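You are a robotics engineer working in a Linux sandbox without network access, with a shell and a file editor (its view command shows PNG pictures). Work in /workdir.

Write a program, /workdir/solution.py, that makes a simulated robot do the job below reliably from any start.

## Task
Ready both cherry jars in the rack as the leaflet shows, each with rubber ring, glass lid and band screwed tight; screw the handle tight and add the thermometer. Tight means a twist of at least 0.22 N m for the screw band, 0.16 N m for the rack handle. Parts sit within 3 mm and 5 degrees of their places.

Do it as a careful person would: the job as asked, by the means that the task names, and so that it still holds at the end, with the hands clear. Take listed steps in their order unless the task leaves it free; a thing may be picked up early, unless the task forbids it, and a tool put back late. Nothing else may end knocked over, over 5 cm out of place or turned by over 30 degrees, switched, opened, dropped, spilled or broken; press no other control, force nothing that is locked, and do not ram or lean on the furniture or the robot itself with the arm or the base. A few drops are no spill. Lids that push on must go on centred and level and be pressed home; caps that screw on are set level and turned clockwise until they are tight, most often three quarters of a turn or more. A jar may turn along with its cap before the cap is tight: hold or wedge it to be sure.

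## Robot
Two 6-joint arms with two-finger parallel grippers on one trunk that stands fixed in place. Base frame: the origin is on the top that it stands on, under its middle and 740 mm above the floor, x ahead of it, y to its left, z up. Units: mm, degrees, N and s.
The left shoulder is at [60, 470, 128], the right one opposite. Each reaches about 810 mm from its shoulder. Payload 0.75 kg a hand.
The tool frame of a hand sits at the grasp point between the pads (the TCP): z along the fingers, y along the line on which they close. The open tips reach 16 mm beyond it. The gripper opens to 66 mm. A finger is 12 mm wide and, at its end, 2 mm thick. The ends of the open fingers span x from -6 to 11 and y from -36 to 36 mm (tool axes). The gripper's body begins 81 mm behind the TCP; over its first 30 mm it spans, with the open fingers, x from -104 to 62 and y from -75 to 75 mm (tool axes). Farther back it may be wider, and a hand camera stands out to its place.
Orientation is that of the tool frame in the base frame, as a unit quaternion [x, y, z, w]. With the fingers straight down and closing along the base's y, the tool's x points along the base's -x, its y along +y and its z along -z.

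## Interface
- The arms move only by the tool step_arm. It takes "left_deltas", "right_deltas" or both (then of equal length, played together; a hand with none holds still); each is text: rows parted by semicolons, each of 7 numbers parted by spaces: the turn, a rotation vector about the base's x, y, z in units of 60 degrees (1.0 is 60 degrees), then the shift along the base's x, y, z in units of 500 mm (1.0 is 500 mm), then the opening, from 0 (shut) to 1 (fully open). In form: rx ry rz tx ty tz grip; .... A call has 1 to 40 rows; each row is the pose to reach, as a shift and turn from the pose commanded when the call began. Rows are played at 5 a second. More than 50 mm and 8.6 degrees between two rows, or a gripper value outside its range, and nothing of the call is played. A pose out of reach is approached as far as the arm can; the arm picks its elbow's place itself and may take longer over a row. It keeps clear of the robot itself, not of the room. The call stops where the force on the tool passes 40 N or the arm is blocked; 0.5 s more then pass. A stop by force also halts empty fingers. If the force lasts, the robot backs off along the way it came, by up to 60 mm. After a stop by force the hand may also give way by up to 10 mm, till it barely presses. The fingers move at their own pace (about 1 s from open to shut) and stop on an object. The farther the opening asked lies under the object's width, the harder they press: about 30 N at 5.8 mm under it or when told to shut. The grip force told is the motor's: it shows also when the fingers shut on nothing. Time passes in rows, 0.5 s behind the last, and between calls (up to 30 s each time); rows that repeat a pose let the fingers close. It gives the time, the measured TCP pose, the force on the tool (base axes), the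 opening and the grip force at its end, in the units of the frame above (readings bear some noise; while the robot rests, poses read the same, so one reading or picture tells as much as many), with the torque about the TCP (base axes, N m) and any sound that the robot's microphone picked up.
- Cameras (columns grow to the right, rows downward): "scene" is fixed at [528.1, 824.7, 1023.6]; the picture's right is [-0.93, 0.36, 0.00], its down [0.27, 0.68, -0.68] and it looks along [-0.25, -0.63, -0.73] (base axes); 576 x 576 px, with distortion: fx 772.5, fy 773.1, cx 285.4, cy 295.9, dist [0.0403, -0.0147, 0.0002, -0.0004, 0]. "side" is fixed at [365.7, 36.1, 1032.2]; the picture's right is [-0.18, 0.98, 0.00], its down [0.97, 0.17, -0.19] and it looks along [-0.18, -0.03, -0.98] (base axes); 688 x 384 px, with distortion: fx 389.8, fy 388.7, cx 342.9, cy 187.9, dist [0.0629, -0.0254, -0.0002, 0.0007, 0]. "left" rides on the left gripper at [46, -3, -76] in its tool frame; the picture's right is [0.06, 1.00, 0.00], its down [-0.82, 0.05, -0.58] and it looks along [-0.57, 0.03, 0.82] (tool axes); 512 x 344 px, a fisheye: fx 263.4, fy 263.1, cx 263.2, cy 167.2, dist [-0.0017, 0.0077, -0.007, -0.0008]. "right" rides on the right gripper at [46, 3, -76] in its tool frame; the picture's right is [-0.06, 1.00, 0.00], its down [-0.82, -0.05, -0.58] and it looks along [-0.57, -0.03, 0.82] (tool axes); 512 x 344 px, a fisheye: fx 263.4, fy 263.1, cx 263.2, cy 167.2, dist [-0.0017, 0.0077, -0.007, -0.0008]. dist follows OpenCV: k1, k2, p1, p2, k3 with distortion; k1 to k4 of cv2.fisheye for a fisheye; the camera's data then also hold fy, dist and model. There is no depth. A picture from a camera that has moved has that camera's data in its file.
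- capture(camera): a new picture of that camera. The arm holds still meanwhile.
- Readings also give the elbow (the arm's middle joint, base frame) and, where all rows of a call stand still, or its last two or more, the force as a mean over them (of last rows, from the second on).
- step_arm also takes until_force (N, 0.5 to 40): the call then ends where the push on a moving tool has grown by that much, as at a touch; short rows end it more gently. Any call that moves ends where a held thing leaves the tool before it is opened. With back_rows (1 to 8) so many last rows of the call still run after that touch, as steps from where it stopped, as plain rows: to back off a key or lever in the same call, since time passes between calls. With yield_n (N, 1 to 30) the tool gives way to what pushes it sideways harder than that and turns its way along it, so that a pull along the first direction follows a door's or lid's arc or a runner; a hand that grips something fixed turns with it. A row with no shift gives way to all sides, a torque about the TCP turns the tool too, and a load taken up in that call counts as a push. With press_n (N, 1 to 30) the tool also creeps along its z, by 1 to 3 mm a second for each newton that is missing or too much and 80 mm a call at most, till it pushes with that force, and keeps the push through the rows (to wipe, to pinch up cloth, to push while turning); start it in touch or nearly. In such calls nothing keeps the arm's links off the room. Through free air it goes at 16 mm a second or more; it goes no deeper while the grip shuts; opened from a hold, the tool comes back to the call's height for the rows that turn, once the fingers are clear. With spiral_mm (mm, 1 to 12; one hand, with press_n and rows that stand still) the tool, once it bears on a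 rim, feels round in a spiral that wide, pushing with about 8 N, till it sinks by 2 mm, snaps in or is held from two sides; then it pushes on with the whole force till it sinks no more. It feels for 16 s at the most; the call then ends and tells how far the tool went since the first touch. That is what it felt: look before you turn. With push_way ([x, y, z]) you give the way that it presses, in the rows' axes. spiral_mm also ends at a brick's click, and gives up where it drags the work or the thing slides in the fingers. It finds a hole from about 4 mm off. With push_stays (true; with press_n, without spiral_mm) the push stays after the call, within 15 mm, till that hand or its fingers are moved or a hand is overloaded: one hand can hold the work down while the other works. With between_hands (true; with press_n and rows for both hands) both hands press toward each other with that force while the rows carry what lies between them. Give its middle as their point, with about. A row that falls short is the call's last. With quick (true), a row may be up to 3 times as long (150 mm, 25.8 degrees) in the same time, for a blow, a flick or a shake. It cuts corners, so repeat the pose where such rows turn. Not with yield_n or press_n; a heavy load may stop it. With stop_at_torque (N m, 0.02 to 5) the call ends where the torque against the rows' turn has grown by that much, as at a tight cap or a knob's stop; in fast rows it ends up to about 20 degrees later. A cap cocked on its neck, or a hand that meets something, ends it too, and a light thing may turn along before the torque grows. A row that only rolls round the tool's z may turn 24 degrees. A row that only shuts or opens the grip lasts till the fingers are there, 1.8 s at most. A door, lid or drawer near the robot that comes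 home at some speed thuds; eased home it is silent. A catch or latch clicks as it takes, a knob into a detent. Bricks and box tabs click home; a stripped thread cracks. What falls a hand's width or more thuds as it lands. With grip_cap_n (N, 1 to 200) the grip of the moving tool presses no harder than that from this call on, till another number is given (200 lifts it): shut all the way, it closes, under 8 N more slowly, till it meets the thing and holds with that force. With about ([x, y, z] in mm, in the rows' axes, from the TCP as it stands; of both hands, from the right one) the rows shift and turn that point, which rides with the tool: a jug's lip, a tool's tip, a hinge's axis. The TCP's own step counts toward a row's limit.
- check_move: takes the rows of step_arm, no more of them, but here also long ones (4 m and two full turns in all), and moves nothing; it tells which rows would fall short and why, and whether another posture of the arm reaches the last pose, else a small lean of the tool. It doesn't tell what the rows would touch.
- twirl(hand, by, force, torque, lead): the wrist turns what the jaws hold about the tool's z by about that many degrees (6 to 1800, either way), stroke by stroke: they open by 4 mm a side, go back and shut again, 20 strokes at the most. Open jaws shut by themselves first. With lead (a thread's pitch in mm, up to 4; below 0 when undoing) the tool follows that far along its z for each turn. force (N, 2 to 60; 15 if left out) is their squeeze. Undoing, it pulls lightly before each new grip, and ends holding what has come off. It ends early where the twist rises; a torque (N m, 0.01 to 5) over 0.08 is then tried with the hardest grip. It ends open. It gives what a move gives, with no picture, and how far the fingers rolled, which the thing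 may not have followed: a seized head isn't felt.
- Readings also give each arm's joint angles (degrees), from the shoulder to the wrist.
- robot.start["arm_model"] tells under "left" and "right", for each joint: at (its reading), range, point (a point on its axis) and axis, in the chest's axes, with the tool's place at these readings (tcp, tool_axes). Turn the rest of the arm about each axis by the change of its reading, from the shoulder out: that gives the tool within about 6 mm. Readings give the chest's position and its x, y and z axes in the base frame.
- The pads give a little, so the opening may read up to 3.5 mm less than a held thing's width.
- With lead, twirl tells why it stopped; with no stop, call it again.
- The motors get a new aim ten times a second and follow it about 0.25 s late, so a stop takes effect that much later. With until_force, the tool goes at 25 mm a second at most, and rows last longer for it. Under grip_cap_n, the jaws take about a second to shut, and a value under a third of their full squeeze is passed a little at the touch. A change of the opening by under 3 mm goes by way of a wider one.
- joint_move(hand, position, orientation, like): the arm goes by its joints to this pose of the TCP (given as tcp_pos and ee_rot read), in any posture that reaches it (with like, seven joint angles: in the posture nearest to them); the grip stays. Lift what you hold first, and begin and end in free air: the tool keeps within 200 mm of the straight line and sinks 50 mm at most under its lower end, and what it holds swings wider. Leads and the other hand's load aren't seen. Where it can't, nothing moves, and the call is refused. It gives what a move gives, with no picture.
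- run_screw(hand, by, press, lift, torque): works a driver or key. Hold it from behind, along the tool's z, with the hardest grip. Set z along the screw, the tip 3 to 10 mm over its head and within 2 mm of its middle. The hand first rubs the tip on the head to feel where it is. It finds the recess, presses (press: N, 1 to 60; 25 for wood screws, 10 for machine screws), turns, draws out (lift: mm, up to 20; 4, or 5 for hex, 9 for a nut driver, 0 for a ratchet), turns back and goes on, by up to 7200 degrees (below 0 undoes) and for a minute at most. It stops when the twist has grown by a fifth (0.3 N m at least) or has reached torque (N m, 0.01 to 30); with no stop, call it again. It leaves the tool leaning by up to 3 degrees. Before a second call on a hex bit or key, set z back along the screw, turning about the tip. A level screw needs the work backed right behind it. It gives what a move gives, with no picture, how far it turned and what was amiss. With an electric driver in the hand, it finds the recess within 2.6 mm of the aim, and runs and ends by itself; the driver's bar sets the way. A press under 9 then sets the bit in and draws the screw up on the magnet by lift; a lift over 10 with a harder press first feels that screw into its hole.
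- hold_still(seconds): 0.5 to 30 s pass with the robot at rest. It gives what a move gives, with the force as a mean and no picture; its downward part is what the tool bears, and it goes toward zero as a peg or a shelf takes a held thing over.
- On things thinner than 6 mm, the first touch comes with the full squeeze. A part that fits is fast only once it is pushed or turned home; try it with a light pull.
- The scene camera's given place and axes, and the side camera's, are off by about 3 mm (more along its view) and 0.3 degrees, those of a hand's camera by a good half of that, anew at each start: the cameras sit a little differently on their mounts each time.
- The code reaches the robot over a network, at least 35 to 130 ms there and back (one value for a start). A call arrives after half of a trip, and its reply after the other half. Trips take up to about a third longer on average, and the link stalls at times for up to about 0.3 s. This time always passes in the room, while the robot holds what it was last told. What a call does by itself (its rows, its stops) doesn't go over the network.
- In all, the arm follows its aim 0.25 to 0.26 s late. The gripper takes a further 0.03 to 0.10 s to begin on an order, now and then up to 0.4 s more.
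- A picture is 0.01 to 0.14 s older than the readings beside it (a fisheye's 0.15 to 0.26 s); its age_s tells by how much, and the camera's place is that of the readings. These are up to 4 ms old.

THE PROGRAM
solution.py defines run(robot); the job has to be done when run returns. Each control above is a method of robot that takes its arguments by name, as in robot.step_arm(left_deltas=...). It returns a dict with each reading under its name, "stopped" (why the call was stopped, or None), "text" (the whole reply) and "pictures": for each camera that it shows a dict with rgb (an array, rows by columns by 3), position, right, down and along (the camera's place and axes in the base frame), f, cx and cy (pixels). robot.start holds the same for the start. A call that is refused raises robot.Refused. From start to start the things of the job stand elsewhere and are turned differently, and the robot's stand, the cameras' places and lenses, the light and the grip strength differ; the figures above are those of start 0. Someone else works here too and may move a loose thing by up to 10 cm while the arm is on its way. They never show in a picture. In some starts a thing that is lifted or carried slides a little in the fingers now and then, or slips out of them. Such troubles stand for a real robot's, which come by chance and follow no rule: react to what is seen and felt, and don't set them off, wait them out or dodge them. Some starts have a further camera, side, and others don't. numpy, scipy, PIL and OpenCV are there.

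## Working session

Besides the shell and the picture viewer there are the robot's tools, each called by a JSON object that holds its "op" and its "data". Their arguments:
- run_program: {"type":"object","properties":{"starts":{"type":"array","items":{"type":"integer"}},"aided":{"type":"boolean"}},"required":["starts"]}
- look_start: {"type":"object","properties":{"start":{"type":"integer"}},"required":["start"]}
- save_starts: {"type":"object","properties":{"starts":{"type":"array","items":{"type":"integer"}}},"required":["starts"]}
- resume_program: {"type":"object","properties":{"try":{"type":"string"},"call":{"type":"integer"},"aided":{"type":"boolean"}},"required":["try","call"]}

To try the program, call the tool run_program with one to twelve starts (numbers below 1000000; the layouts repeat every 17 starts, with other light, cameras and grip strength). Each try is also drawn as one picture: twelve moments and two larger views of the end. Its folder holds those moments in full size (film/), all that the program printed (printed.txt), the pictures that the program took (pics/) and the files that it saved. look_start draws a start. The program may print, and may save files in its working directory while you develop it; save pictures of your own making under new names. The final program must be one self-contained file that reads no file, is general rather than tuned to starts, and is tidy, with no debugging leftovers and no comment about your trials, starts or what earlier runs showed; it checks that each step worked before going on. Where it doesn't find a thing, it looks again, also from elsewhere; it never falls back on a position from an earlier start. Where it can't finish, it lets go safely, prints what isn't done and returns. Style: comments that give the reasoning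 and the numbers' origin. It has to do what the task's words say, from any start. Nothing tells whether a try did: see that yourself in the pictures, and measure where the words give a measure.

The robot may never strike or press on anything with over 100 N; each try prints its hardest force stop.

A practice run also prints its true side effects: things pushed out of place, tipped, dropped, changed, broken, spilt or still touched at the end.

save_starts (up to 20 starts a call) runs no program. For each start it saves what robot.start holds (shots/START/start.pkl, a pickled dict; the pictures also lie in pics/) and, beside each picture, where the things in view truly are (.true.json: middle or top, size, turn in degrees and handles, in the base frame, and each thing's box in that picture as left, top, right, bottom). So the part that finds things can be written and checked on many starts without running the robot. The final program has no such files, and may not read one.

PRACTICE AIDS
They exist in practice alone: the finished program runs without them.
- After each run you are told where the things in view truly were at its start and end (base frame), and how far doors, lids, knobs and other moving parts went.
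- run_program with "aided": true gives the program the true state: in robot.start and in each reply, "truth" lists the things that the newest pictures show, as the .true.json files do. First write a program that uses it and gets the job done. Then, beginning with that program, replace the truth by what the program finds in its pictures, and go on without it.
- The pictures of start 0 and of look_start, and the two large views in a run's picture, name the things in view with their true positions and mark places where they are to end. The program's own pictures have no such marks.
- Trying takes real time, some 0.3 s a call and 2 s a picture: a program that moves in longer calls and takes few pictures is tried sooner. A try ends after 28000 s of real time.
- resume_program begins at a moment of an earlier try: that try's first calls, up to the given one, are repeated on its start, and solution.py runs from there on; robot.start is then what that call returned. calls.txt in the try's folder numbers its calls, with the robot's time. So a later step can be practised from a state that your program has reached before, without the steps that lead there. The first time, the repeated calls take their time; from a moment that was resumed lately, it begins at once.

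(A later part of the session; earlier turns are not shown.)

{"op": "run_program", "data": {"starts": [100,101,102,103,104,105,106,107,108,109], "aided": false}}

```text
start 100: the program ran to its end; ended at 1640 s after 1091 calls; force stops 0; side effects: none; picture: runs/027_start100/film.png
truly, at the start (base frame, mm): boiler rack middle [179.0, -45.0, 22.0], turned 61.0 degrees; open jar of cherries middle [-1.0, -230.0, 53.0], turned 82.0 degrees; rubber ring middle [285.0, -332.0, 18.0], turned 88.0 degrees; glass lid middle [276.0, 123.0, 6.0], turned 75.0 degrees; open jar of cherries middle [130.0, -248.0, 53.0], turned 57.0 degrees; rubber ring middle [288.0, -252.0, 18.0], turned 88.0 degrees; glass lid middle [245.0, 210.0, 6.0], turned 66.0 degrees; bottling thermometer middle [-7.0, 261.0, 82.0], turned 109.0 degrees; screw band middle [176.0, 133.0, 14.0], turned 82.0 degrees; screw band middle [108.0, 236.0, 14.0], turned 99.0 degrees; rack handle middle [19.0, 186.0, 88.0], turned 109.0 degrees; ring board middle [287.0, -292.0, 8.0], turned 88.0 degrees; handle holder middle [6.0, 223.0, 20.0], turned 109.0 degrees
truly, at the end (base frame, mm): boiler rack middle [181.0, -45.0, 22.0], turned 61.0 degrees; open jar of cherries middle [149.0, -103.0, 61.0], turned 54.0 degrees; rubber ring middle [211.0, 12.0, 106.0], turned 165.0 degrees; glass lid middle [211.0, 12.0, 114.0], turned 79.0 degrees; open jar of cherries middle [212.0, 12.0, 61.0], turned 56.0 degrees; rubber ring middle [148.0, -104.0, 106.0], turned 137.0 degrees; glass lid middle [149.0, -104.0, 114.0], turned 36.0 degrees; bottling thermometer middle [219.0, -65.0, 84.0], turned 4.0 degrees; screw band middle [212.0, 12.0, 108.0], turned 133.0 degrees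; screw band middle [149.0, -103.0, 108.0], turned -68.0 degrees; rack handle middle [181.0, -45.0, 94.0], turned -17.0 degrees; ring board middle [286.0, -292.0, 8.0], turned 88.0 degrees; handle holder middle [6.0, 223.0, 20.0], turned 109.0 degrees
Both jars are closed tight in the rack, the handle is tight and the thermometer is in its tube.

start 101: the program ran to its end; ended at 1571 s after 1065 calls; force stops 0; side effects: none; picture: runs/027_start101/film.png
truly, at the start (base frame, mm): boiler rack middle [137.0, 45.0, 22.0], turned 95.0 degrees; open jar of cherries middle [60.0, -127.0, 53.0], turned 111.0 degrees; rubber ring middle [224.0, -284.0, 18.0], turned 109.0 degrees; glass lid middle [293.0, 229.0, 6.0], turned 82.0 degrees; open jar of cherries middle [49.0, -268.0, 53.0], turned 83.0 degrees; rubber ring middle [198.0, -209.0, 18.0], turned 109.0 degrees; glass lid middle [207.0, 337.0, 6.0], turned 92.0 degrees; bottling thermometer middle [-12.0, 260.0, 82.0], turned 96.0 degrees; screw band middle [145.0, 208.0, 14.0], turned 99.0 degrees; screw band middle [83.0, 322.0, 14.0], turned 106.0 degrees; rack handle middle [-3.0, 180.0, 88.0], turned 96.0 degrees; ring board middle [211.0, -246.0, 8.0], turned 109.0 degrees; handle holder middle [-7.0, 220.0, 20.0], turned 96.0 degrees
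truly, at the end (base frame, mm): boiler rack middle [138.0, 45.0, 22.0], turned 95.0 degrees; open jar of cherries middle [132.0, 111.0, 61.0], turned 100.0 degrees; rubber ring middle [132.0, 111.0, 106.0], turned 127.0 degrees; glass lid middle [132.0, 111.0, 114.0], turned 47.0 degrees; open jar of cherries middle [145.0, -21.0, 61.0], turned 66.0 degrees; rubber ring middle [145.0, -21.0, 106.0], turned 136.0 degrees; glass lid middle [146.0, -21.0, 114.0], turned 49.0 degrees; bottling thermometer middle [181.0, 49.0, 84.0], turned 35.0 degrees; screw band middle [145.0, -21.0, 108.0], turned 147.0 degrees; screw band middle [132.0, 111.0, 108.0], turned -76.0 degrees; rack handle middle [138.0, 45.0, 94.0], turned 121.0 degrees; ring board middle [211.0, -247.0, 8.0], turned 109.0 degrees; handle holder middle [-7.0, 220.0, 20.0], turned 96.0 degrees
Both jars are closed tight in the rack, the handle is tight and the thermometer is in its tube.

start 102: the program ran to its end; ended at 1580 s after 1068 calls; force stops 0; side effects: none; picture: runs/027_start102/film.png
truly, at the start (base frame, mm): boiler rack middle [141.0, 35.0, 22.0], turned 78.0 degrees; open jar of cherries middle [-9.0, -143.0, 53.0], turned 71.0 degrees; rubber ring middle [256.0, -261.0, 18.0], turned 76.0 degrees; glass lid middle [289.0, 174.0, 6.0], turned 100.0 degrees; open jar of cherries middle [149.0, -274.0, 53.0], turned 89.0 degrees; rubber ring middle [276.0, -184.0, 18.0], turned 76.0 degrees; glass lid middle [210.0, 298.0, 6.0], turned 101.0 degrees; bottling thermometer middle [18.0, 310.0, 82.0], turned 107.0 degrees; screw band middle [214.0, 210.0, 14.0], turned 86.0 degrees; screw band middle [136.0, 287.0, 14.0], turned 84.0 degrees; rack handle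 middle [42.0, 233.0, 88.0], turned 107.0 degrees; ring board middle [266.0, -222.0, 8.0], turned 76.0 degrees; handle holder middle [30.0, 271.0, 20.0], turned 107.0 degrees
truly, at the end (base frame, mm): boiler rack middle [136.0, 38.0, 22.0], turned 71.0 degrees; open jar of cherries middle [115.0, -24.0, 61.0], turned 43.0 degrees; rubber ring middle [156.0, 100.0, 106.0], turned 142.0 degrees; glass lid middle [157.0, 101.0, 114.0], turned 76.0 degrees; open jar of cherries middle [156.0, 101.0, 61.0], turned 104.0 degrees; rubber ring middle [115.0, -24.0, 106.0], turned 134.0 degrees; glass lid middle [114.0, -24.0, 114.0], turned 44.0 degrees; bottling thermometer middle [178.0, 24.0, 84.0], turned 14.0 degrees; screw band middle [156.0, 101.0, 108.0], turned -100.0 degrees; screw band middle [115.0, -24.0, 108.0], turned 173.0 degrees; rack handle middle [136.0, 38.0, 94.0], turned 120.0 degrees; ring board middle [266.0, -222.0, 8.0], turned 76.0 degrees; handle holder middle [30.0, 271.0, 20.0], turned 107.0 degrees
Both jars are closed tight in the rack, the handle is tight and the thermometer is in its tube.

start 103: the program ran to its end; ended at 1494 s after 1019 calls; force stops 0; side effects: none; picture: runs/027_start103/film.png
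truly, at the start (base frame, mm): boiler rack middle [197.0, 2.0, 22.0], turned 59.0 degrees; open jar of cherries middle [56.0, -174.0, 53.0], turned 113.0 degrees; rubber ring middle [266.0, -283.0, 18.0], turned 85.0 degrees; glass lid middle [288.0, 178.0, 6.0], turned 97.0 degrees; open jar of cherries middle [175.0, -289.0, 53.0], turned 65.0 degrees; rubber ring middle [274.0, -203.0, 18.0], turned 85.0 degrees; glass lid middle [330.0, 262.0, 6.0], turned 102.0 degrees; bottling thermometer middle [3.0, 188.0, 82.0], turned 102.0 degrees; screw band middle [179.0, 177.0, 14.0], turned 98.0 degrees; screw band middle [136.0, 285.0, 14.0], turned 128.0 degrees; rack handle middle [20.0, 110.0, 88.0], turned 102.0 degrees; ring board middle [270.0, -243.0, 8.0], turned 85.0 degrees; handle holder middle [12.0, 149.0, 20.0], turned 102.0 degrees
truly, at the end (base frame, mm): boiler rack middle [197.0, 4.0, 22.0], turned 58.0 degrees; open jar of cherries middle [162.0, -53.0, 61.0], turned 108.0 degrees; rubber ring middle [230.0, 61.0, 106.0], turned 133.0 degrees; glass lid middle [162.0, -53.0, 114.0], turned 85.0 degrees; open jar of cherries middle [230.0, 60.0, 61.0], turned 78.0 degrees; rubber ring middle [162.0, -53.0, 106.0], turned 136.0 degrees; glass lid middle [230.0, 60.0, 114.0], turned 70.0 degrees; bottling thermometer middle [233.0, -19.0, 84.0], turned -4.0 degrees; screw band middle [230.0, 60.0, 108.0], turned -49.0 degrees; screw band middle [162.0, -53.0, 108.0], turned -87.0 degrees; rack handle middle [197.0, 4.0, 94.0], turned 87.0 degrees; ring board middle [269.0, -244.0, 8.0], turned 85.0 degrees
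Both jars are closed tight in the rack, the handle is tight and the thermometer is in its tube.

start 104: the program ran to its end; ended at 1518 s after 1026 calls; force stops 0; side effects: none; picture: runs/027_start104/film.png
truly, at the start (base frame, mm): boiler rack middle [186.0, -18.0, 22.0], turned 91.0 degrees; open jar of cherries middle [92.0, -213.0, 53.0], turned 92.0 degrees; rubber ring middle [280.0, -291.0, 18.0], turned 71.0 degrees; glass lid middle [324.0, 61.0, 6.0], turned 115.0 degrees; open jar of cherries middle [181.0, -301.0, 53.0], turned 117.0 degrees; rubber ring middle [306.0, -215.0, 18.0], turned 71.0 degrees; glass lid middle [342.0, 183.0, 6.0], turned 65.0 degrees; bottling thermometer middle [61.0, 310.0, 82.0], turned 72.0 degrees; screw band middle [158.0, 179.0, 14.0], turned 86.0 degrees; screw band middle [242.0, 204.0, 14.0], turned 119.0 degrees; rack handle middle [37.0, 234.0, 88.0], turned 72.0 degrees; ring board middle [293.0, -253.0, 8.0], turned 71.0 degrees; handle holder middle [49.0, 272.0, 20.0], turned 72.0 degrees
truly, at the end (base frame, mm): boiler rack middle [186.0, -15.0, 22.0], turned 92.0 degrees; open jar of cherries middle [189.0, -80.0, 61.0], turned 81.0 degrees; rubber ring middle [184.0, 51.0, 106.0], turned 159.0 degrees; glass lid middle [189.0, -81.0, 114.0], turned 122.0 degrees; open jar of cherries middle [183.0, 51.0, 61.0], turned 139.0 degrees; rubber ring middle [189.0, -81.0, 106.0], turned 133.0 degrees; glass lid middle [183.0, 51.0, 114.0], turned 35.0 degrees; bottling thermometer middle [229.0, -13.0, 84.0], turned -20.0 degrees; screw band middle [189.0, -80.0, 108.0], turned -159.0 degrees; screw band middle [183.0, 51.0, 108.0], turned -87.0 degrees; rack handle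 middle [186.0, -15.0, 94.0], turned 107.0 degrees; ring board middle [292.0, -254.0, 8.0], turned 71.0 degrees; handle holder middle [49.0, 272.0, 20.0], turned 72.0 degrees
Both jars are closed tight in the rack, the handle is tight and the thermometer is in its tube.

start 105: the program ran to its end; ended at 1484 s after 1012 calls; force stops 0; side effects: none; picture: runs/027_start105/film.png
truly, at the start (base frame, mm): boiler rack middle [184.0, -26.0, 22.0], turned 88.0 degrees; open jar of cherries middle [61.0, -210.0, 53.0], turned 117.0 degrees; rubber ring middle [327.0, -300.0, 18.0], turned 99.0 degrees; glass lid middle [260.0, 167.0, 6.0], turned 97.0 degrees; open jar of cherries middle [148.0, -209.0, 53.0], turned 89.0 degrees; rubber ring middle [314.0, -221.0, 18.0], turned 99.0 degrees; glass lid middle [325.0, 283.0, 6.0], turned 54.0 degrees; bottling thermometer middle [16.0, 203.0, 82.0], turned 117.0 degrees; screw band middle [184.0, 165.0, 14.0], turned 90.0 degrees; screw band middle [195.0, 319.0, 14.0], turned 66.0 degrees; rack handle middle [52.0, 132.0, 88.0], turned 117.0 degrees; ring board middle [321.0, -261.0, 8.0], turned 99.0 degrees; handle holder middle [34.0, 167.0, 20.0], turned 117.0 degrees
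truly, at the end (base frame, mm): boiler rack middle [184.0, -27.0, 22.0], turned 87.0 degrees; open jar of cherries middle [187.0, 40.0, 61.0], turned 147.0 degrees; rubber ring middle [188.0, 41.0, 106.0], turned 166.0 degrees; glass lid middle [181.0, -93.0, 114.0], turned 56.0 degrees; open jar of cherries middle [181.0, -92.0, 61.0], turned 89.0 degrees; rubber ring middle [181.0, -92.0, 106.0], turned 130.0 degrees; glass lid middle [187.0, 40.0, 114.0], turned 18.0 degrees; bottling thermometer middle [228.0, -28.0, 84.0], turned 33.0 degrees; screw band middle [187.0, 40.0, 108.0], turned -141.0 degrees; screw band middle [181.0, -92.0, 108.0], turned -153.0 degrees; rack handle middle [184.0, -27.0, 94.0], turned 131.0 degrees; ring board middle [320.0, -261.0, 8.0], turned 99.0 degrees; handle holder middle [34.0, 167.0, 20.0], turned 117.0 degrees
Both jars are closed tight in the rack, the handle is tight and the thermometer is in its tube.

start 106: the program ran to its end; ended at 1538 s after 1065 calls; force stops 0; side effects: none; picture: runs/027_start106/film.png
truly, at the start (base frame, mm): boiler rack middle [213.0, -14.0, 22.0], turned 76.0 degrees; open jar of cherries middle [153.0, -211.0, 53.0], turned 96.0 degrees; rubber ring middle [321.0, -305.0, 18.0], turned 83.0 degrees; glass lid middle [282.0, 187.0, 6.0], turned 73.0 degrees; open jar of cherries middle [35.0, -176.0, 53.0], turned 84.0 degrees; rubber ring middle [331.0, -226.0, 18.0], turned 83.0 degrees; glass lid middle [282.0, 274.0, 6.0], turned 80.0 degrees; bottling thermometer middle [36.0, 211.0, 82.0], turned 70.0 degrees; screw band middle [152.0, 177.0, 14.0], turned 94.0 degrees; screw band middle [153.0, 269.0, 14.0], turned 95.0 degrees; rack handle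 middle [8.0, 136.0, 88.0], turned 70.0 degrees; ring board middle [326.0, -265.0, 8.0], turned 83.0 degrees; handle holder middle [22.0, 173.0, 20.0], turned 70.0 degrees
truly, at the end (base frame, mm): boiler rack middle [213.0, -13.0, 22.0], turned 76.0 degrees; open jar of cherries middle [227.0, 52.0, 61.0], turned 98.0 degrees; rubber ring middle [227.0, 52.0, 106.0], turned 133.0 degrees; glass lid middle [227.0, 52.0, 114.0], turned 55.0 degrees; open jar of cherries middle [196.0, -77.0, 61.0], turned 59.0 degrees; rubber ring middle [196.0, -78.0, 106.0], turned 134.0 degrees; glass lid middle [196.0, -78.0, 114.0], turned 44.0 degrees; bottling thermometer middle [255.0, -23.0, 84.0], turned -42.0 degrees; screw band middle [227.0, 52.0, 108.0], turned -103.0 degrees; screw band middle [196.0, -77.0, 108.0], turned -104.0 degrees; rack handle middle [213.0, -13.0, 94.0], turned 55.0 degrees; ring board middle [326.0, -265.0, 8.0], turned 83.0 degrees; handle holder middle [22.0, 173.0, 20.0], turned 70.0 degrees
Both jars are closed tight in the rack, the handle is tight and the thermometer is in its tube.

start 107: the program ran to its end; ended at 1524 s after 1036 calls; force stops 0; side effects: none; picture: runs/027_start107/film.png
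truly, at the start (base frame, mm): boiler rack middle [160.0, 5.0, 22.0], turned -73.0 degrees; open jar of cherries middle [176.0, 193.0, 53.0], turned -68.0 degrees; rubber ring middle [60.0, 273.0, 18.0], turned -124.0 degrees; glass lid middle [19.0, -178.0, 6.0], turned -104.0 degrees; open jar of cherries middle [246.0, 305.0, 53.0], turned -89.0 degrees; rubber ring middle [16.0, 207.0, 18.0], turned -124.0 degrees; glass lid middle [7.0, -317.0, 6.0], turned -98.0 degrees; bottling thermometer middle [217.0, -295.0, 82.0], turned -103.0 degrees; screw band middle [114.0, -185.0, 14.0], turned -80.0 degrees; screw band middle [105.0, -271.0, 14.0], turned -93.0 degrees; rack handle middle [235.0, -217.0, 88.0], turned -103.0 degrees; leaflet middle [474.0, -104.0, 133.0], turned -91.0 degrees; handle holder middle [226.0, -256.0, 20.0], turned -103.0 degrees; ring board middle [38.0, 240.0, 8.0], turned -124.0 degrees
truly, at the end (base frame, mm): boiler rack middle [157.0, 1.0, 22.0], turned -78.0 degrees; open jar of cherries middle [143.0, 67.0, 61.0], turned -79.0 degrees; rubber ring middle [143.0, 67.0, 106.0], turned -141.0 degrees; glass lid middle [170.0, -63.0, 114.0], turned -133.0 degrees; open jar of cherries middle [170.0, -63.0, 61.0], turned -128.0 degrees; rubber ring middle [171.0, -63.0, 106.0], turned -143.0 degrees; glass lid middle [143.0, 67.0, 114.0], turned -164.0 degrees; bottling thermometer middle [115.0, -8.0, 84.0], turned -134.0 degrees; screw band middle [170.0, -63.0, 108.0], turned 59.0 degrees; screw band middle [143.0, 67.0, 108.0], turned 82.0 degrees; rack handle middle [157.0, 1.0, 94.0], turned -85.0 degrees; handle holder middle [226.0, -256.0, 20.0], turned -103.0 degrees; star anise jar middle [533.0, -535.0, 55.0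], turned -102.0 degrees; pectin jar middle [545.0, -635.0, 55.0], turned -82.0 degrees; ring board middle [38.0, 240.0, 8.0], turned -124.0 degrees; leaflet middle [474.0, -104.0, 133.0], turned -91.0 degrees
Both jars are closed tight in the rack, the handle is tight and the thermometer is in its tube.

start 108: the program ran to its end; ended at 1557 s after 1061 calls; force stops 0; side effects: none; picture: runs/027_start108/film.png
truly, at the start (base frame, mm): boiler rack middle [135.0, 9.0, 22.0], turned 80.0 degrees; open jar of cherries middle [115.0, -174.0, 53.0], turned 68.0 degrees; rubber ring middle [293.0, -219.0, 18.0], turned 98.0 degrees; glass lid middle [308.0, 43.0, 6.0], turned 66.0 degrees; open jar of cherries middle [132.0, -336.0, 53.0], turned 109.0 degrees; rubber ring middle [282.0, -139.0, 18.0], turned 98.0 degrees; glass lid middle [336.0, 235.0, 6.0], turned 86.0 degrees; bottling thermometer middle [74.0, 287.0, 82.0], turned 105.0 degrees; screw band middle [178.0, 188.0, 14.0], turned 86.0 degrees; screw band middle [247.0, 278.0, 14.0], turned 106.0 degrees; rack handle middle [95.0, 210.0, 88.0], turned 105.0 degrees; ring board middle [287.0, -179.0, 8.0], turned 98.0 degrees; handle holder middle [84.0, 248.0, 20.0], turned 105.0 degrees
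truly, at the end (base frame, mm): boiler rack middle [132.0, 11.0, 22.0], turned 76.0 degrees; open jar of cherries middle [117.0, -52.0, 61.0], turned 66.0 degrees; rubber ring middle [148.0, 76.0, 106.0], turned 51.0 degrees; glass lid middle [149.0, 75.0, 114.0], turned 47.0 degrees; open jar of cherries middle [149.0, 75.0, 61.0], turned 20.0 degrees; rubber ring middle [117.0, -53.0, 106.0], turned 138.0 degrees; glass lid middle [117.0, -53.0, 114.0], turned 37.0 degrees; bottling thermometer middle [175.0, 0.0, 84.0], turned 0.0 degrees; screw band middle [117.0, -52.0, 108.0], turned 148.0 degrees; screw band middle [149.0, 75.0, 108.0], turned -100.0 degrees; rack handle middle [132.0, 11.0, 94.0], turned 107.0 degrees; handle holder middle [84.0, 248.0, 20.0], turned 105.0 degrees; ring board middle [287.0, -179.0, 8.0], turned 98.0 degrees
Both jars are closed tight in the rack, the handle is tight and the thermometer is in its tube.

start 109: the program ran to its end; ended at 1566 s after 1054 calls; force stops 0; side effects: none; picture: runs/027_start109/film.png
truly, at the start (base frame, mm): boiler rack middle [152.0, -67.0, 22.0], turned 84.0 degrees; open jar of cherries middle [20.0, -201.0, 53.0], turned 72.0 degrees; rubber ring middle [266.0, -377.0, 18.0], turned 112.0 degrees; glass lid middle [261.0, 91.0, 6.0], turned 100.0 degrees; open jar of cherries middle [128.0, -258.0, 53.0], turned 108.0 degrees; rubber ring middle [236.0, -303.0, 18.0], turned 112.0 degrees; glass lid middle [245.0, 198.0, 6.0], turned 67.0 degrees; bottling thermometer middle [27.0, 258.0, 82.0], turned 109.0 degrees; screw band middle [179.0, 106.0, 14.0], turned 81.0 degrees; screw band middle [140.0, 201.0, 14.0], turned 94.0 degrees; rack handle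 middle [52.0, 183.0, 88.0], turned 109.0 degrees; ring board middle [251.0, -340.0, 8.0], turned 112.0 degrees; handle holder middle [39.0, 220.0, 20.0], turned 109.0 degrees
truly, at the end (base frame, mm): boiler rack middle [153.0, -66.0, 22.0], turned 83.0 degrees; open jar of cherries middle [144.0, -130.0, 61.0], turned 47.0 degrees; rubber ring middle [160.0, 1.0, 106.0], turned 166.0 degrees; glass lid middle [144.0, -130.0, 114.0], turned 131.0 degrees; open jar of cherries middle [160.0, 1.0, 61.0], turned 113.0 degrees; rubber ring middle [144.0, -130.0, 106.0], turned 141.0 degrees; glass lid middle [161.0, 1.0, 114.0], turned 43.0 degrees; bottling thermometer middle [196.0, -71.0, 84.0], turned 3.0 degrees; screw band middle [144.0, -130.0, 108.0], turned -128.0 degrees; screw band middle [160.0, 1.0, 108.0], turned -147.0 degrees; rack handle middle [153.0, -66.0, 94.0], turned 132.0 degrees; ring board middle [251.0, -340.0, 8.0], turned 112.0 degrees; handle holder middle [39.0, 220.0, 20.0], turned 109.0 degrees
Both jars are closed tight in the rack, the handle is tight and the thermometer is in its tube.
```

```bash
cd /workdir; ls runs/027_start100 runs/027_start100/film | head -30; ls runs/027_start100/pics | tail -4; sed -n '600,603p' runs/027_start100/calls.txt | cut -c1-400; cat runs/027_start100/printed.txt | cut -c1-300 | head; grep -l -i -E 'stopped|left the tool|thud|crack' runs/027_*/calls.txt
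```

```text
runs/027_start100:
calls.txt
film
film.png
pics
printed.txt
solution.py

runs/027_start100/film:
00_0s.png
01_50s.png
02_100s.png
03_150s.png
04_244s.png
05_380s.png
06_584s.png
07_758s.png
08_942s.png
09_1101s.png
10_1359s.png
11_1640s.png
951_right.json
951_right.png
976_right.json
976_right.png
600 879.0 s step_arm
601 880.2 s step_arm
602 881.4 s step_arm
603 884.4 s step_arm
Both jars are closed tight in the rack, the handle is tight and the thermometer is in its tube.
```

View /workdir/runs/027_start109/film.png

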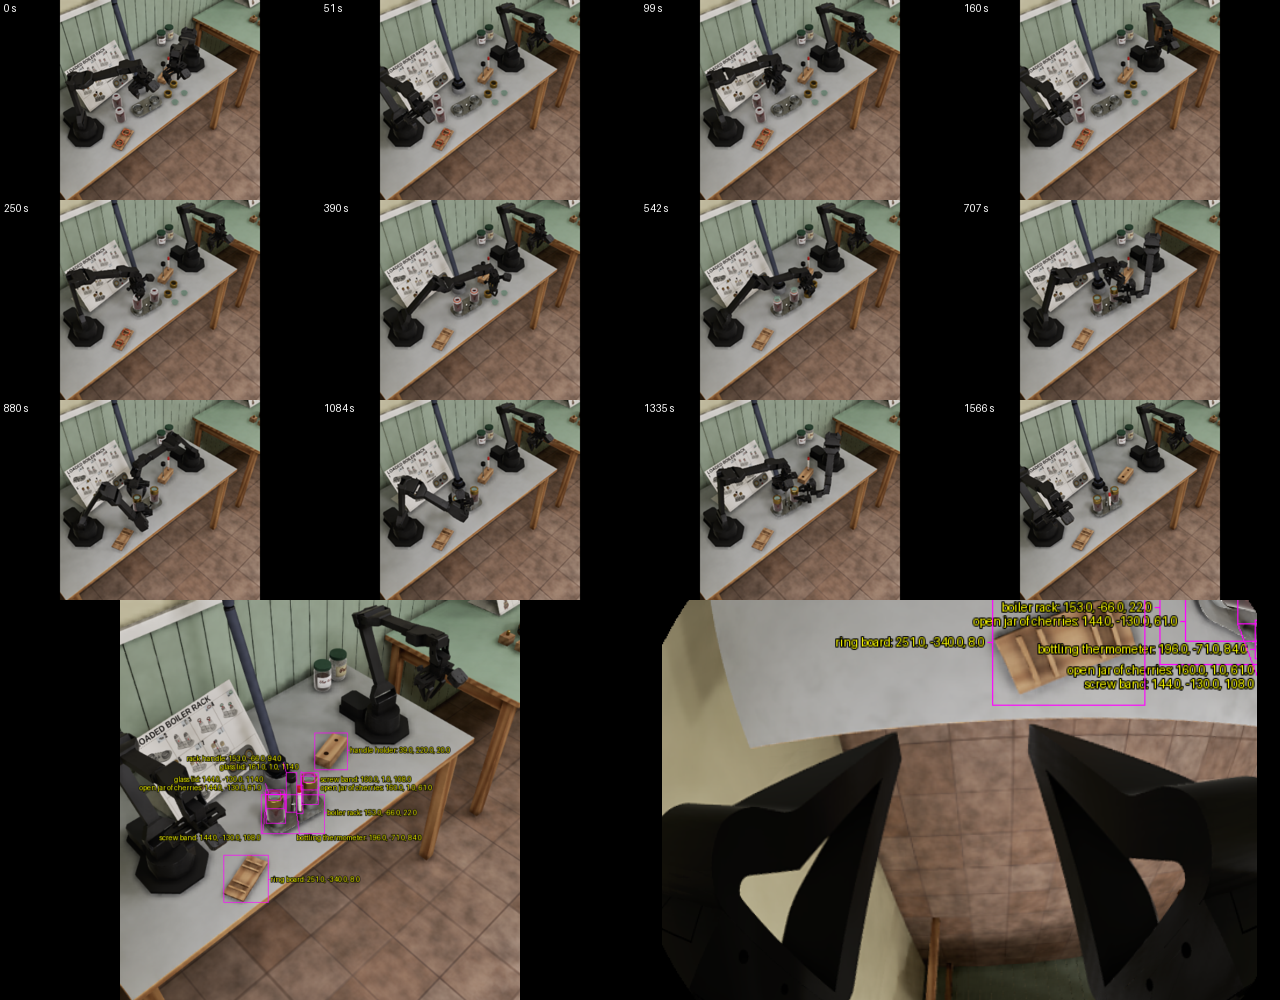

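```bash
cd /workdir; cat > dev/ends.py <<'E'
import numpy as np
# rack x y yaw | jars | rings | lids | bands | handle | thermometer  (true places at the end)
D={100:"181 -45 61|149 -103 212 12|211 12 148 -104|211 12 149 -104|212 12 149 -103|181 -45|219 -65",
101:"138 45 95|132 111 145 -21|132 111 145 -21|132 111 146 -21|145 -21 132 111|138 45|181 49",
102:"136 38 71|115 -24 156 101|156 100 115 -24|157 101 114 -24|156 101 115 -24|136 38|178 24",
103:"197 4 58|162 -53 230 60|230 61 162 -53|162 -53 230 60|230 60 162 -53|197 4|233 -19",
104:"186 -15 92|189 -80 183 51|184 51 189 -81|189 -81 183 51|189 -80 183 51|186 -15|229 -13",
105:"184 -27 87|187 40 181 -92|188 41 181 -92|181 -93 187 40|187 40 181 -92|184 -27|228 -28",
106:"213 -13 76|227 52 196 -77|227 52 196 -78|227 52 196 -78|227 52 196 -77|213 -13|255 -23",
107:"157 1 -78|143 67 170 -63|143 67 171 -63|170 -63 143 67|170 -63 143 67|157 1|115 -8",
108:"132 11 76|117 -52 149 75|148 76 117 -53|149 75 117 -53|117 -52 149 75|132 11|175 0",
109:"153 -66 83|144 -130 160 1|160 1 144 -130|144 -130 161 1|144 -130 160 1|153 -66|196 -71"}
def show(D):
  for n,s in D.items():
    g=[np.array(x.split(),float) for x in s.split('|')]; c=g[0][0]+1j*g[0][1]; e=np.exp(1j*np.radians(g[0][2])); Z=[x[::2]+1j*x[1::2] for x in g[1:]]
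    off=lambda a,b: abs(a[:,None]-np.array(b)).min(1).max()
    print(n,'jar %.1f ring %.1f lid %.1f band %.1f handle %.1f thermometer %.1f'%(off(Z[0],[c+66*e,c-66*e]),*(off(z,Z[0]) for z in Z[1:4]),off(Z[4],[c]),off(Z[5],[c-43.3j*e])))
if __name__=='__main__': show(D)
E
python3 dev/ends.py; python3 - <<'E'
import glob,cv2,numpy as np,os
ims=[]
for d in sorted(glob.glob('/workdir/runs/027_*')):
    P=sorted(glob.glob(d+'/pics/*.png'),key=lambda p:int(os.path.basename(p).split('_')[0]))
    im=cv2.imread(P[-1])[0:260,110:410].copy(); cv2.putText(im,d[-3:]+' n%d'%len(P),(4,14),0,.5,(0,255,255),1); ims.append(im)
cv2.imwrite('/workdir/v/ends027.png',np.vstack([np.hstack(ims[:5]),np.hstack(ims[5:])]))
E
```

```text
100 jar 1.2 ring 1.4 lid 1.0 band 0.0 handle 0.0 thermometer 1.0
101 jar 1.3 ring 0.0 lid 1.0 band 0.0 handle 0.0 thermometer 0.3
102 jar 1.6 ring 1.0 lid 1.0 band 0.0 handle 0.0 thermometer 1.1
103 jar 2.0 ring 1.0 lid 0.0 band 0.0 handle 0.0 thermometer 0.7
104 jar 1.2 ring 1.0 lid 1.0 band 0.0 handle 0.0 thermometer 0.6
105 jar 1.2 ring 1.4 lid 1.0 band 0.0 handle 0.0 thermometer 1.5
106 jar 2.2 ring 1.0 lid 1.0 band 0.0 handle 0.0 thermometer 0.5
107 jar 1.5 ring 1.0 lid 0.0 band 0.0 handle 0.0 thermometer 0.4
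108 jar 1.4 ring 1.4 lid 1.0 band 0.0 handle 0.0 thermometer 1.1
109 jar 1.8 ring 0.0 lid 1.0 band 0.0 handle 0.0 thermometer 0.3
```

View /workdir/v/ends027.png

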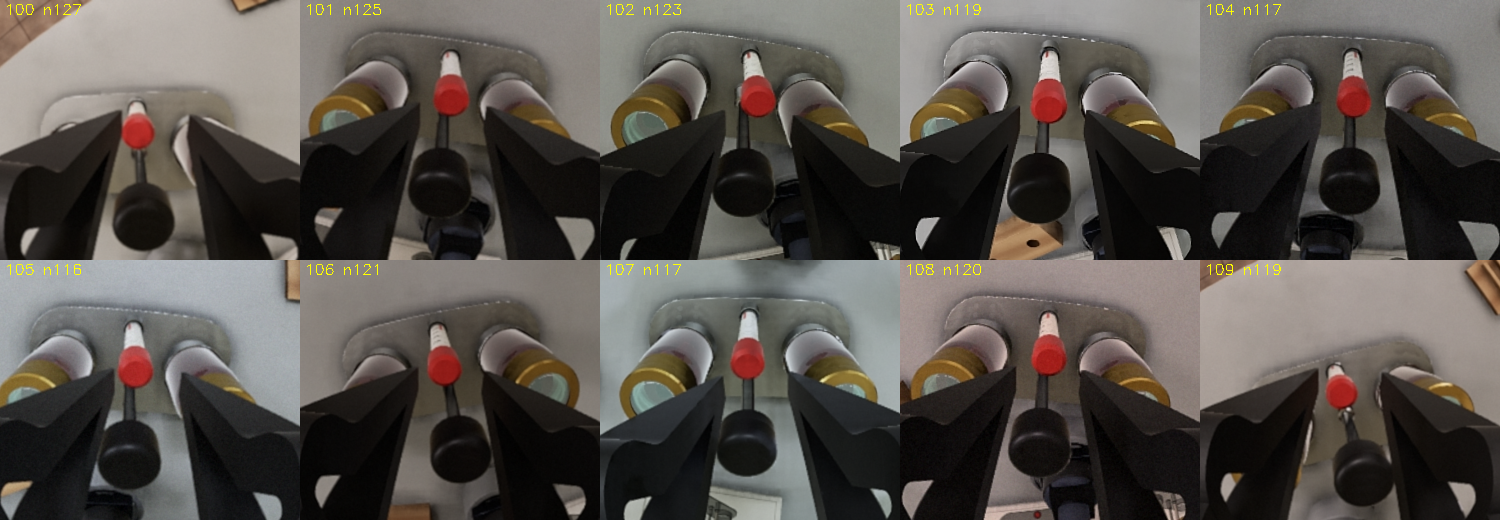

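```bash
cd /workdir && cmp solution.py final_0215.py && echo same && wc -l solution.py && python3 -m py_compile solution.py && echo compiled && grep -n -i -E "open\(|truth|pickle|imwrite|np\.save|debug|trial|start [0-9]" solution.py | head -20
```

```text
same
1776 solution.py
compiled
```

{"op": "run_program", "data": {"starts": [110,111,112,113,114,115,116], "aided": false}}

```text
start 110: the program ran to its end; ended at 1555 s after 1033 calls; force stops 0; side effects: none; picture: runs/028_start110/film.png
truly, at the start (base frame, mm): boiler rack middle [174.0, 10.0, 22.0], turned 83.0 degrees; open jar of cherries middle [45.0, -177.0, 53.0], turned 95.0 degrees; rubber ring middle [315.0, -282.0, 18.0], turned 104.0 degrees; glass lid middle [303.0, 74.0, 6.0], turned 66.0 degrees; open jar of cherries middle [177.0, -265.0, 53.0], turned 100.0 degrees; rubber ring middle [296.0, -204.0, 18.0], turned 104.0 degrees; glass lid middle [327.0, 205.0, 6.0], turned 109.0 degrees; bottling thermometer middle [39.0, 267.0, 82.0], turned 85.0 degrees; screw band middle [161.0, 190.0, 14.0], turned 97.0 degrees; screw band middle [236.0, 283.0, 14.0], turned 124.0 degrees; rack handle middle [32.0, 187.0, 88.0], turned 85.0 degrees; ring board middle [306.0, -243.0, 8.0], turned 104.0 degrees; handle holder middle [36.0, 227.0, 20.0], turned 85.0 degrees
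truly, at the end (base frame, mm): boiler rack middle [170.0, 12.0, 22.0], turned 76.0 degrees; open jar of cherries middle [154.0, -53.0, 61.0], turned 71.0 degrees; rubber ring middle [184.0, 76.0, 106.0], turned 156.0 degrees; glass lid middle [185.0, 76.0, 114.0], turned 38.0 degrees; open jar of cherries middle [184.0, 76.0, 61.0], turned 116.0 degrees; rubber ring middle [154.0, -53.0, 106.0], turned 116.0 degrees; glass lid middle [154.0, -53.0, 114.0], turned 67.0 degrees; bottling thermometer middle [212.0, 2.0, 84.0], turned -11.0 degrees; screw band middle [184.0, 76.0, 108.0], turned -40.0 degrees; screw band middle [154.0, -53.0, 108.0], turned -119.0 degrees; rack handle middle [170.0, 12.0, 94.0], turned 113.0 degrees; ring board middle [305.0, -244.0, 8.0], turned 103.0 degrees; handle holder middle [36.0, 227.0, 20.0], turned 85.0 degrees
Both jars are closed tight in the rack, the handle is tight and the thermometer is in its tube.

start 111: the program ran to its end; ended at 1702 s after 1146 calls; force stops 0; side effects: none; picture: runs/028_start111/film.png
truly, at the start (base frame, mm): boiler rack middle [171.0, -10.0, 22.0], turned -82.0 degrees; open jar of cherries middle [239.0, 180.0, 53.0], turned -80.0 degrees; rubber ring middle [18.0, 247.0, 18.0], turned -74.0 degrees; glass lid middle [5.0, -123.0, 6.0], turned -58.0 degrees; open jar of cherries middle [134.0, 223.0, 53.0], turned -81.0 degrees; rubber ring middle [40.0, 170.0, 18.0], turned -74.0 degrees; glass lid middle [4.0, -225.0, 6.0], turned -129.0 degrees; bottling thermometer middle [293.0, -259.0, 82.0], turned -78.0 degrees; screw band middle [192.0, -199.0, 14.0], turned -89.0 degrees; screw band middle [180.0, -281.0, 14.0], turned -74.0 degrees; rack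 handle middle [277.0, -181.0, 88.0], turned -78.0 degrees; leaflet middle [478.0, 100.0, 133.0], turned -86.0 degrees; handle holder middle [285.0, -220.0, 20.0], turned -78.0 degrees; star anise jar middle [533.0, -535.0, 55.0], turned -102.0 degrees; ring board middle [29.0, 208.0, 8.0], turned -74.0 degrees
truly, at the end (base frame, mm): boiler rack middle [176.0, -10.0, 22.0], turned -79.0 degrees; open jar of cherries middle [162.0, 55.0, 61.0], turned -99.0 degrees; rubber ring middle [189.0, -74.0, 106.0], turned 4.0 degrees; glass lid middle [189.0, -75.0, 114.0], turned -168.0 degrees; open jar of cherries middle [189.0, -75.0, 61.0], turned -79.0 degrees; rubber ring middle [162.0, 56.0, 106.0], turned -17.0 degrees; glass lid middle [162.0, 56.0, 114.0], turned -154.0 degrees; bottling thermometer middle [134.0, -19.0, 84.0], turned -111.0 degrees; screw band middle [189.0, -75.0, 108.0], turned -176.0 degrees; screw band middle [162.0, 55.0, 108.0], turned 102.0 degrees; rack handle middle [176.0, -10.0, 94.0], turned -65.0 degrees; handle holder middle [285.0, -220.0, 20.0], turned -78.0 degrees; star anise jar middle [533.0, -535.0, 55.0], turned -102.0 degrees; pectin jar middle [545.0, -635.0, 55.0], turned -82.0 degrees; ring board middle [29.0, 209.0, 8.0], turned -74.0 degrees; leaflet middle [478.0, 100.0, 133.0], turned -86.0 degrees
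Both jars are closed tight in the rack, the handle is tight and the thermometer is in its tube.

start 112: the program ran to its end; ended at 1423 s after 965 calls; force stops 0; side effects: none; picture: runs/028_start112/film.png
truly, at the start (base frame, mm): boiler rack middle [157.0, -40.0, 22.0], turned -75.0 degrees; open jar of cherries middle [239.0, 136.0, 53.0], turned -102.0 degrees; rubber ring middle [15.0, 221.0, 18.0], turned -105.0 degrees; glass lid middle [-47.0, -117.0, 6.0], turned -86.0 degrees; open jar of cherries middle [183.0, 234.0, 53.0], turned -62.0 degrees; rubber ring middle [-5.0, 144.0, 18.0], turned -105.0 degrees; glass lid middle [5.0, -270.0, 6.0], turned -65.0 degrees; bottling thermometer middle [290.0, -305.0, 82.0], turned -65.0 degrees; screw band middle [139.0, -212.0, 14.0], turned -88.0 degrees; screw band middle [131.0, -298.0, 14.0], turned -108.0 degrees; rack handle middle [255.0, -233.0, 88.0], turned -65.0 degrees; handle holder middle [272.0, -269.0, 20.0], turned -65.0 degrees; star anise jar middle [533.0, -585.0, 55.0], turned -102.0 degrees; leaflet middle [480.0, -2.0, 133.0], turned -82.0 degrees
truly, at the end (base frame, mm): boiler rack middle [158.0, -39.0, 22.0], turned -73.0 degrees; open jar of cherries middle [137.0, 25.0, 61.0], turned -115.0 degrees; rubber ring middle [137.0, 25.0, 106.0], turned -141.0 degrees; glass lid middle [177.0, -100.0, 114.0], turned 133.0 degrees; open jar of cherries middle [177.0, -100.0, 61.0], turned -76.0 degrees; rubber ring middle [177.0, -100.0, 106.0], turned -139.0 degrees; glass lid middle [137.0, 25.0, 114.0], turned -88.0 degrees; bottling thermometer middle [116.0, -52.0, 84.0], turned -86.0 degrees; screw band middle [177.0, -100.0, 108.0], turned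 -58.0 degrees; screw band middle [137.0, 25.0, 108.0], turned 81.0 degrees; rack handle middle [158.0, -39.0, 94.0], turned -29.0 degrees; handle holder middle [272.0, -269.0, 20.0], turned -65.0 degrees; star anise jar middle [533.0, -585.0, 55.0], turned -102.0 degrees; pectin jar middle [545.0, -685.0, 55.0], turned -82.0 degrees; ring board middle [5.0, 183.0, 8.0], turned -105.0 degrees
Both jars are closed tight in the rack, the handle is tight and the thermometer is in its tube.

start 113: the program ran to its end; ended at 1497 s after 1015 calls; force stops 0; side effects: none; picture: runs/028_start113/film.png
truly, at the start (base frame, mm): boiler rack middle [171.0, 46.0, 22.0], turned 89.0 degrees; open jar of cherries middle [64.0, -140.0, 53.0], turned 60.0 degrees; rubber ring middle [240.0, -212.0, 18.0], turned 80.0 degrees; glass lid middle [303.0, 136.0, 6.0], turned 85.0 degrees; open jar of cherries middle [129.0, -249.0, 53.0], turned 58.0 degrees; rubber ring middle [254.0, -134.0, 18.0], turned 80.0 degrees; glass lid middle [229.0, 235.0, 6.0], turned 84.0 degrees; bottling thermometer middle [43.0, 208.0, 82.0], turned 57.0 degrees; screw band middle [152.0, 229.0, 14.0], turned 89.0 degrees; screw band middle [41.0, 314.0, 14.0], turned 109.0 degrees; rack handle middle [0.0, 141.0, 88.0], turned 57.0 degrees; ring board middle [247.0, -173.0, 8.0], turned 80.0 degrees; handle holder middle [22.0, 175.0, 20.0], turned 57.0 degrees
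truly, at the end (base frame, mm): boiler rack middle [171.0, 48.0, 22.0], turned 89.0 degrees; open jar of cherries middle [169.0, -19.0, 61.0], turned 45.0 degrees; rubber ring middle [171.0, 112.0, 106.0], turned 157.0 degrees; glass lid middle [171.0, 112.0, 114.0], turned 64.0 degrees; open jar of cherries middle [171.0, 113.0, 61.0], turned 63.0 degrees; rubber ring middle [169.0, -20.0, 106.0], turned 134.0 degrees; glass lid middle [169.0, -20.0, 114.0], turned 43.0 degrees; bottling thermometer middle [214.0, 47.0, 84.0], turned -26.0 degrees; screw band middle [169.0, -19.0, 108.0], turned 127.0 degrees; screw band middle [171.0, 113.0, 108.0], turned -35.0 degrees; rack handle middle [171.0, 48.0, 94.0], turned 110.0 degrees; ring board middle [247.0, -174.0, 8.0], turned 80.0 degrees; handle holder middle [22.0, 175.0, 20.0], turned 57.0 degrees
Both jars are closed tight in the rack, the handle is tight and the thermometer is in its tube.

start 114: the program ran to its end; ended at 1566 s after 1036 calls; force stops 0; side effects: none; picture: runs/028_start114/film.png
truly, at the start (base frame, mm): boiler rack middle [165.0, 2.0, 22.0], turned -66.0 degrees; open jar of cherries middle [203.0, 184.0, 53.0], turned -81.0 degrees; rubber ring middle [6.0, 335.0, 18.0], turned -78.0 degrees; glass lid middle [-14.0, -115.0, 6.0], turned -72.0 degrees; open jar of cherries middle [217.0, 296.0, 53.0], turned -83.0 degrees; rubber ring middle [23.0, 257.0, 18.0], turned -78.0 degrees; glass lid middle [19.0, -229.0, 6.0], turned -68.0 degrees; bottling thermometer middle [247.0, -266.0, 82.0], turned -59.0 degrees; screw band middle [102.0, -178.0, 14.0], turned -102.0 degrees; screw band middle [109.0, -302.0, 14.0], turned -83.0 degrees; rack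 handle middle [206.0, -198.0, 88.0], turned -59.0 degrees; leaflet middle [463.0, 88.0, 133.0], turned -98.0 degrees; handle holder middle [226.0, -232.0, 20.0], turned -59.0 degrees; ring board middle [14.0, 296.0, 8.0], turned -78.0 degrees
truly, at the end (base frame, mm): boiler rack middle [165.0, 1.0, 22.0], turned -68.0 degrees; open jar of cherries middle [139.0, 63.0, 61.0], turned -96.0 degrees; rubber ring middle [140.0, 64.0, 106.0], turned -50.0 degrees; glass lid middle [190.0, -61.0, 114.0], turned 117.0 degrees; open jar of cherries middle [190.0, -62.0, 61.0], turned 179.0 degrees; rubber ring middle [190.0, -62.0, 106.0], turned -102.0 degrees; glass lid middle [140.0, 64.0, 114.0], turned -86.0 degrees; bottling thermometer middle [125.0, -16.0, 84.0], turned -83.0 degrees; screw band middle [190.0, -62.0, 108.0], turned 17.0 degrees; screw band middle [139.0, 63.0, 108.0], turned 53.0 degrees; rack handle middle [165.0, 1.0, 94.0], turned -35.0 degrees; handle holder middle [226.0, -232.0, 20.0], turned -59.0 degrees; star anise jar middle [533.0, -535.0, 55.0], turned -102.0 degrees; ring board middle [17.0, 297.0, 8.0], turned -78.0 degrees; pectin jar middle [545.0, -635.0, 55.0], turned -82.0 degrees
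Both jars are closed tight in the rack, the handle is tight and the thermometer is in its tube.

start 115: the program ran to its end; ended at 1451 s after 970 calls; force stops 0; side effects: none; picture: runs/028_start115/film.png
truly, at the start (base frame, mm): boiler rack middle [190.0, 110.0, 22.0], turned 71.0 degrees; open jar of cherries middle [135.0, -62.0, 53.0], turned 107.0 degrees; rubber ring middle [286.0, -246.0, 18.0], turned 82.0 degrees; glass lid middle [328.0, 181.0, 6.0], turned 116.0 degrees; open jar of cherries middle [176.0, -176.0, 53.0], turned 113.0 degrees; rubber ring middle [296.0, -167.0, 18.0], turned 82.0 degrees; glass lid middle [296.0, 322.0, 6.0], turned 78.0 degrees; bottling thermometer middle [39.0, 268.0, 82.0], turned 97.0 degrees; screw band middle [166.0, 285.0, 14.0], turned 79.0 degrees; screw band middle [194.0, 377.0, 14.0], turned 63.0 degrees; rack handle middle [50.0, 189.0, 88.0], turned 97.0 degrees; ring board middle [291.0, -207.0, 8.0], turned 82.0 degrees; handle holder middle [45.0, 228.0, 20.0], turned 97.0 degrees
truly, at the end (base frame, mm): boiler rack middle [187.0, 109.0, 22.0], turned 71.0 degrees; open jar of cherries middle [209.0, 170.0, 61.0], turned 126.0 degrees; rubber ring middle [209.0, 169.0, 106.0], turned 133.0 degrees; glass lid middle [209.0, 169.0, 114.0], turned 92.0 degrees; open jar of cherries middle [166.0, 47.0, 61.0], turned 120.0 degrees; rubber ring middle [166.0, 46.0, 106.0], turned 136.0 degrees; glass lid middle [166.0, 46.0, 114.0], turned 31.0 degrees; bottling thermometer middle [228.0, 94.0, 84.0], turned -4.0 degrees; screw band middle [166.0, 47.0, 108.0], turned -163.0 degrees; screw band middle [209.0, 170.0, 108.0], turned -154.0 degrees; rack handle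 middle [187.0, 109.0, 94.0], turned 126.0 degrees; ring board middle [291.0, -207.0, 8.0], turned 82.0 degrees; handle holder middle [45.0, 227.0, 20.0], turned 97.0 degrees
Both jars are closed tight in the rack, the handle is tight and the thermometer is in its tube.

start 116: the program ran to its end; ended at 1514 s after 1044 calls; force stops 0; side effects: none; picture: runs/028_start116/film.png
truly, at the start (base frame, mm): boiler rack middle [211.0, 12.0, 22.0], turned 60.0 degrees; open jar of cherries middle [102.0, -197.0, 53.0], turned 80.0 degrees; rubber ring middle [271.0, -283.0, 18.0], turned 104.0 degrees; glass lid middle [298.0, 190.0, 6.0], turned 99.0 degrees; open jar of cherries middle [27.0, -309.0, 53.0], turned 74.0 degrees; rubber ring middle [252.0, -205.0, 18.0], turned 104.0 degrees; glass lid middle [309.0, 285.0, 6.0], turned 96.0 degrees; bottling thermometer middle [13.0, 220.0, 82.0], turned 109.0 degrees; screw band middle [150.0, 183.0, 14.0], turned 98.0 degrees; screw band middle [139.0, 268.0, 14.0], turned 89.0 degrees; rack handle middle [38.0, 144.0, 88.0], turned 109.0 degrees; ring board middle [261.0, -244.0, 8.0], turned 104.0 degrees; handle holder middle [26.0, 182.0, 20.0], turned 109.0 degrees
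truly, at the end (base frame, mm): boiler rack middle [209.0, 17.0, 22.0], turned 55.0 degrees; open jar of cherries middle [245.0, 71.0, 61.0], turned 71.0 degrees; rubber ring middle [245.0, 70.0, 106.0], turned 150.0 degrees; glass lid middle [172.0, -37.0, 114.0], turned 85.0 degrees; open jar of cherries middle [171.0, -37.0, 61.0], turned 43.0 degrees; rubber ring middle [171.0, -37.0, 106.0], turned 128.0 degrees; glass lid middle [245.0, 70.0, 114.0], turned 68.0 degrees; bottling thermometer middle [244.0, -8.0, 84.0], turned -6.0 degrees; screw band middle [245.0, 71.0, 108.0], turned -62.0 degrees; screw band middle [171.0, -37.0, 108.0], turned -169.0 degrees; rack handle middle [209.0, 17.0, 94.0], turned 119.0 degrees; ring board middle [261.0, -244.0, 8.0], turned 104.0 degrees; handle holder middle [25.0, 181.0, 20.0], turned 109.0 degrees
Both jars are closed tight in the rack, the handle is tight and the thermometer is in its tube.
```

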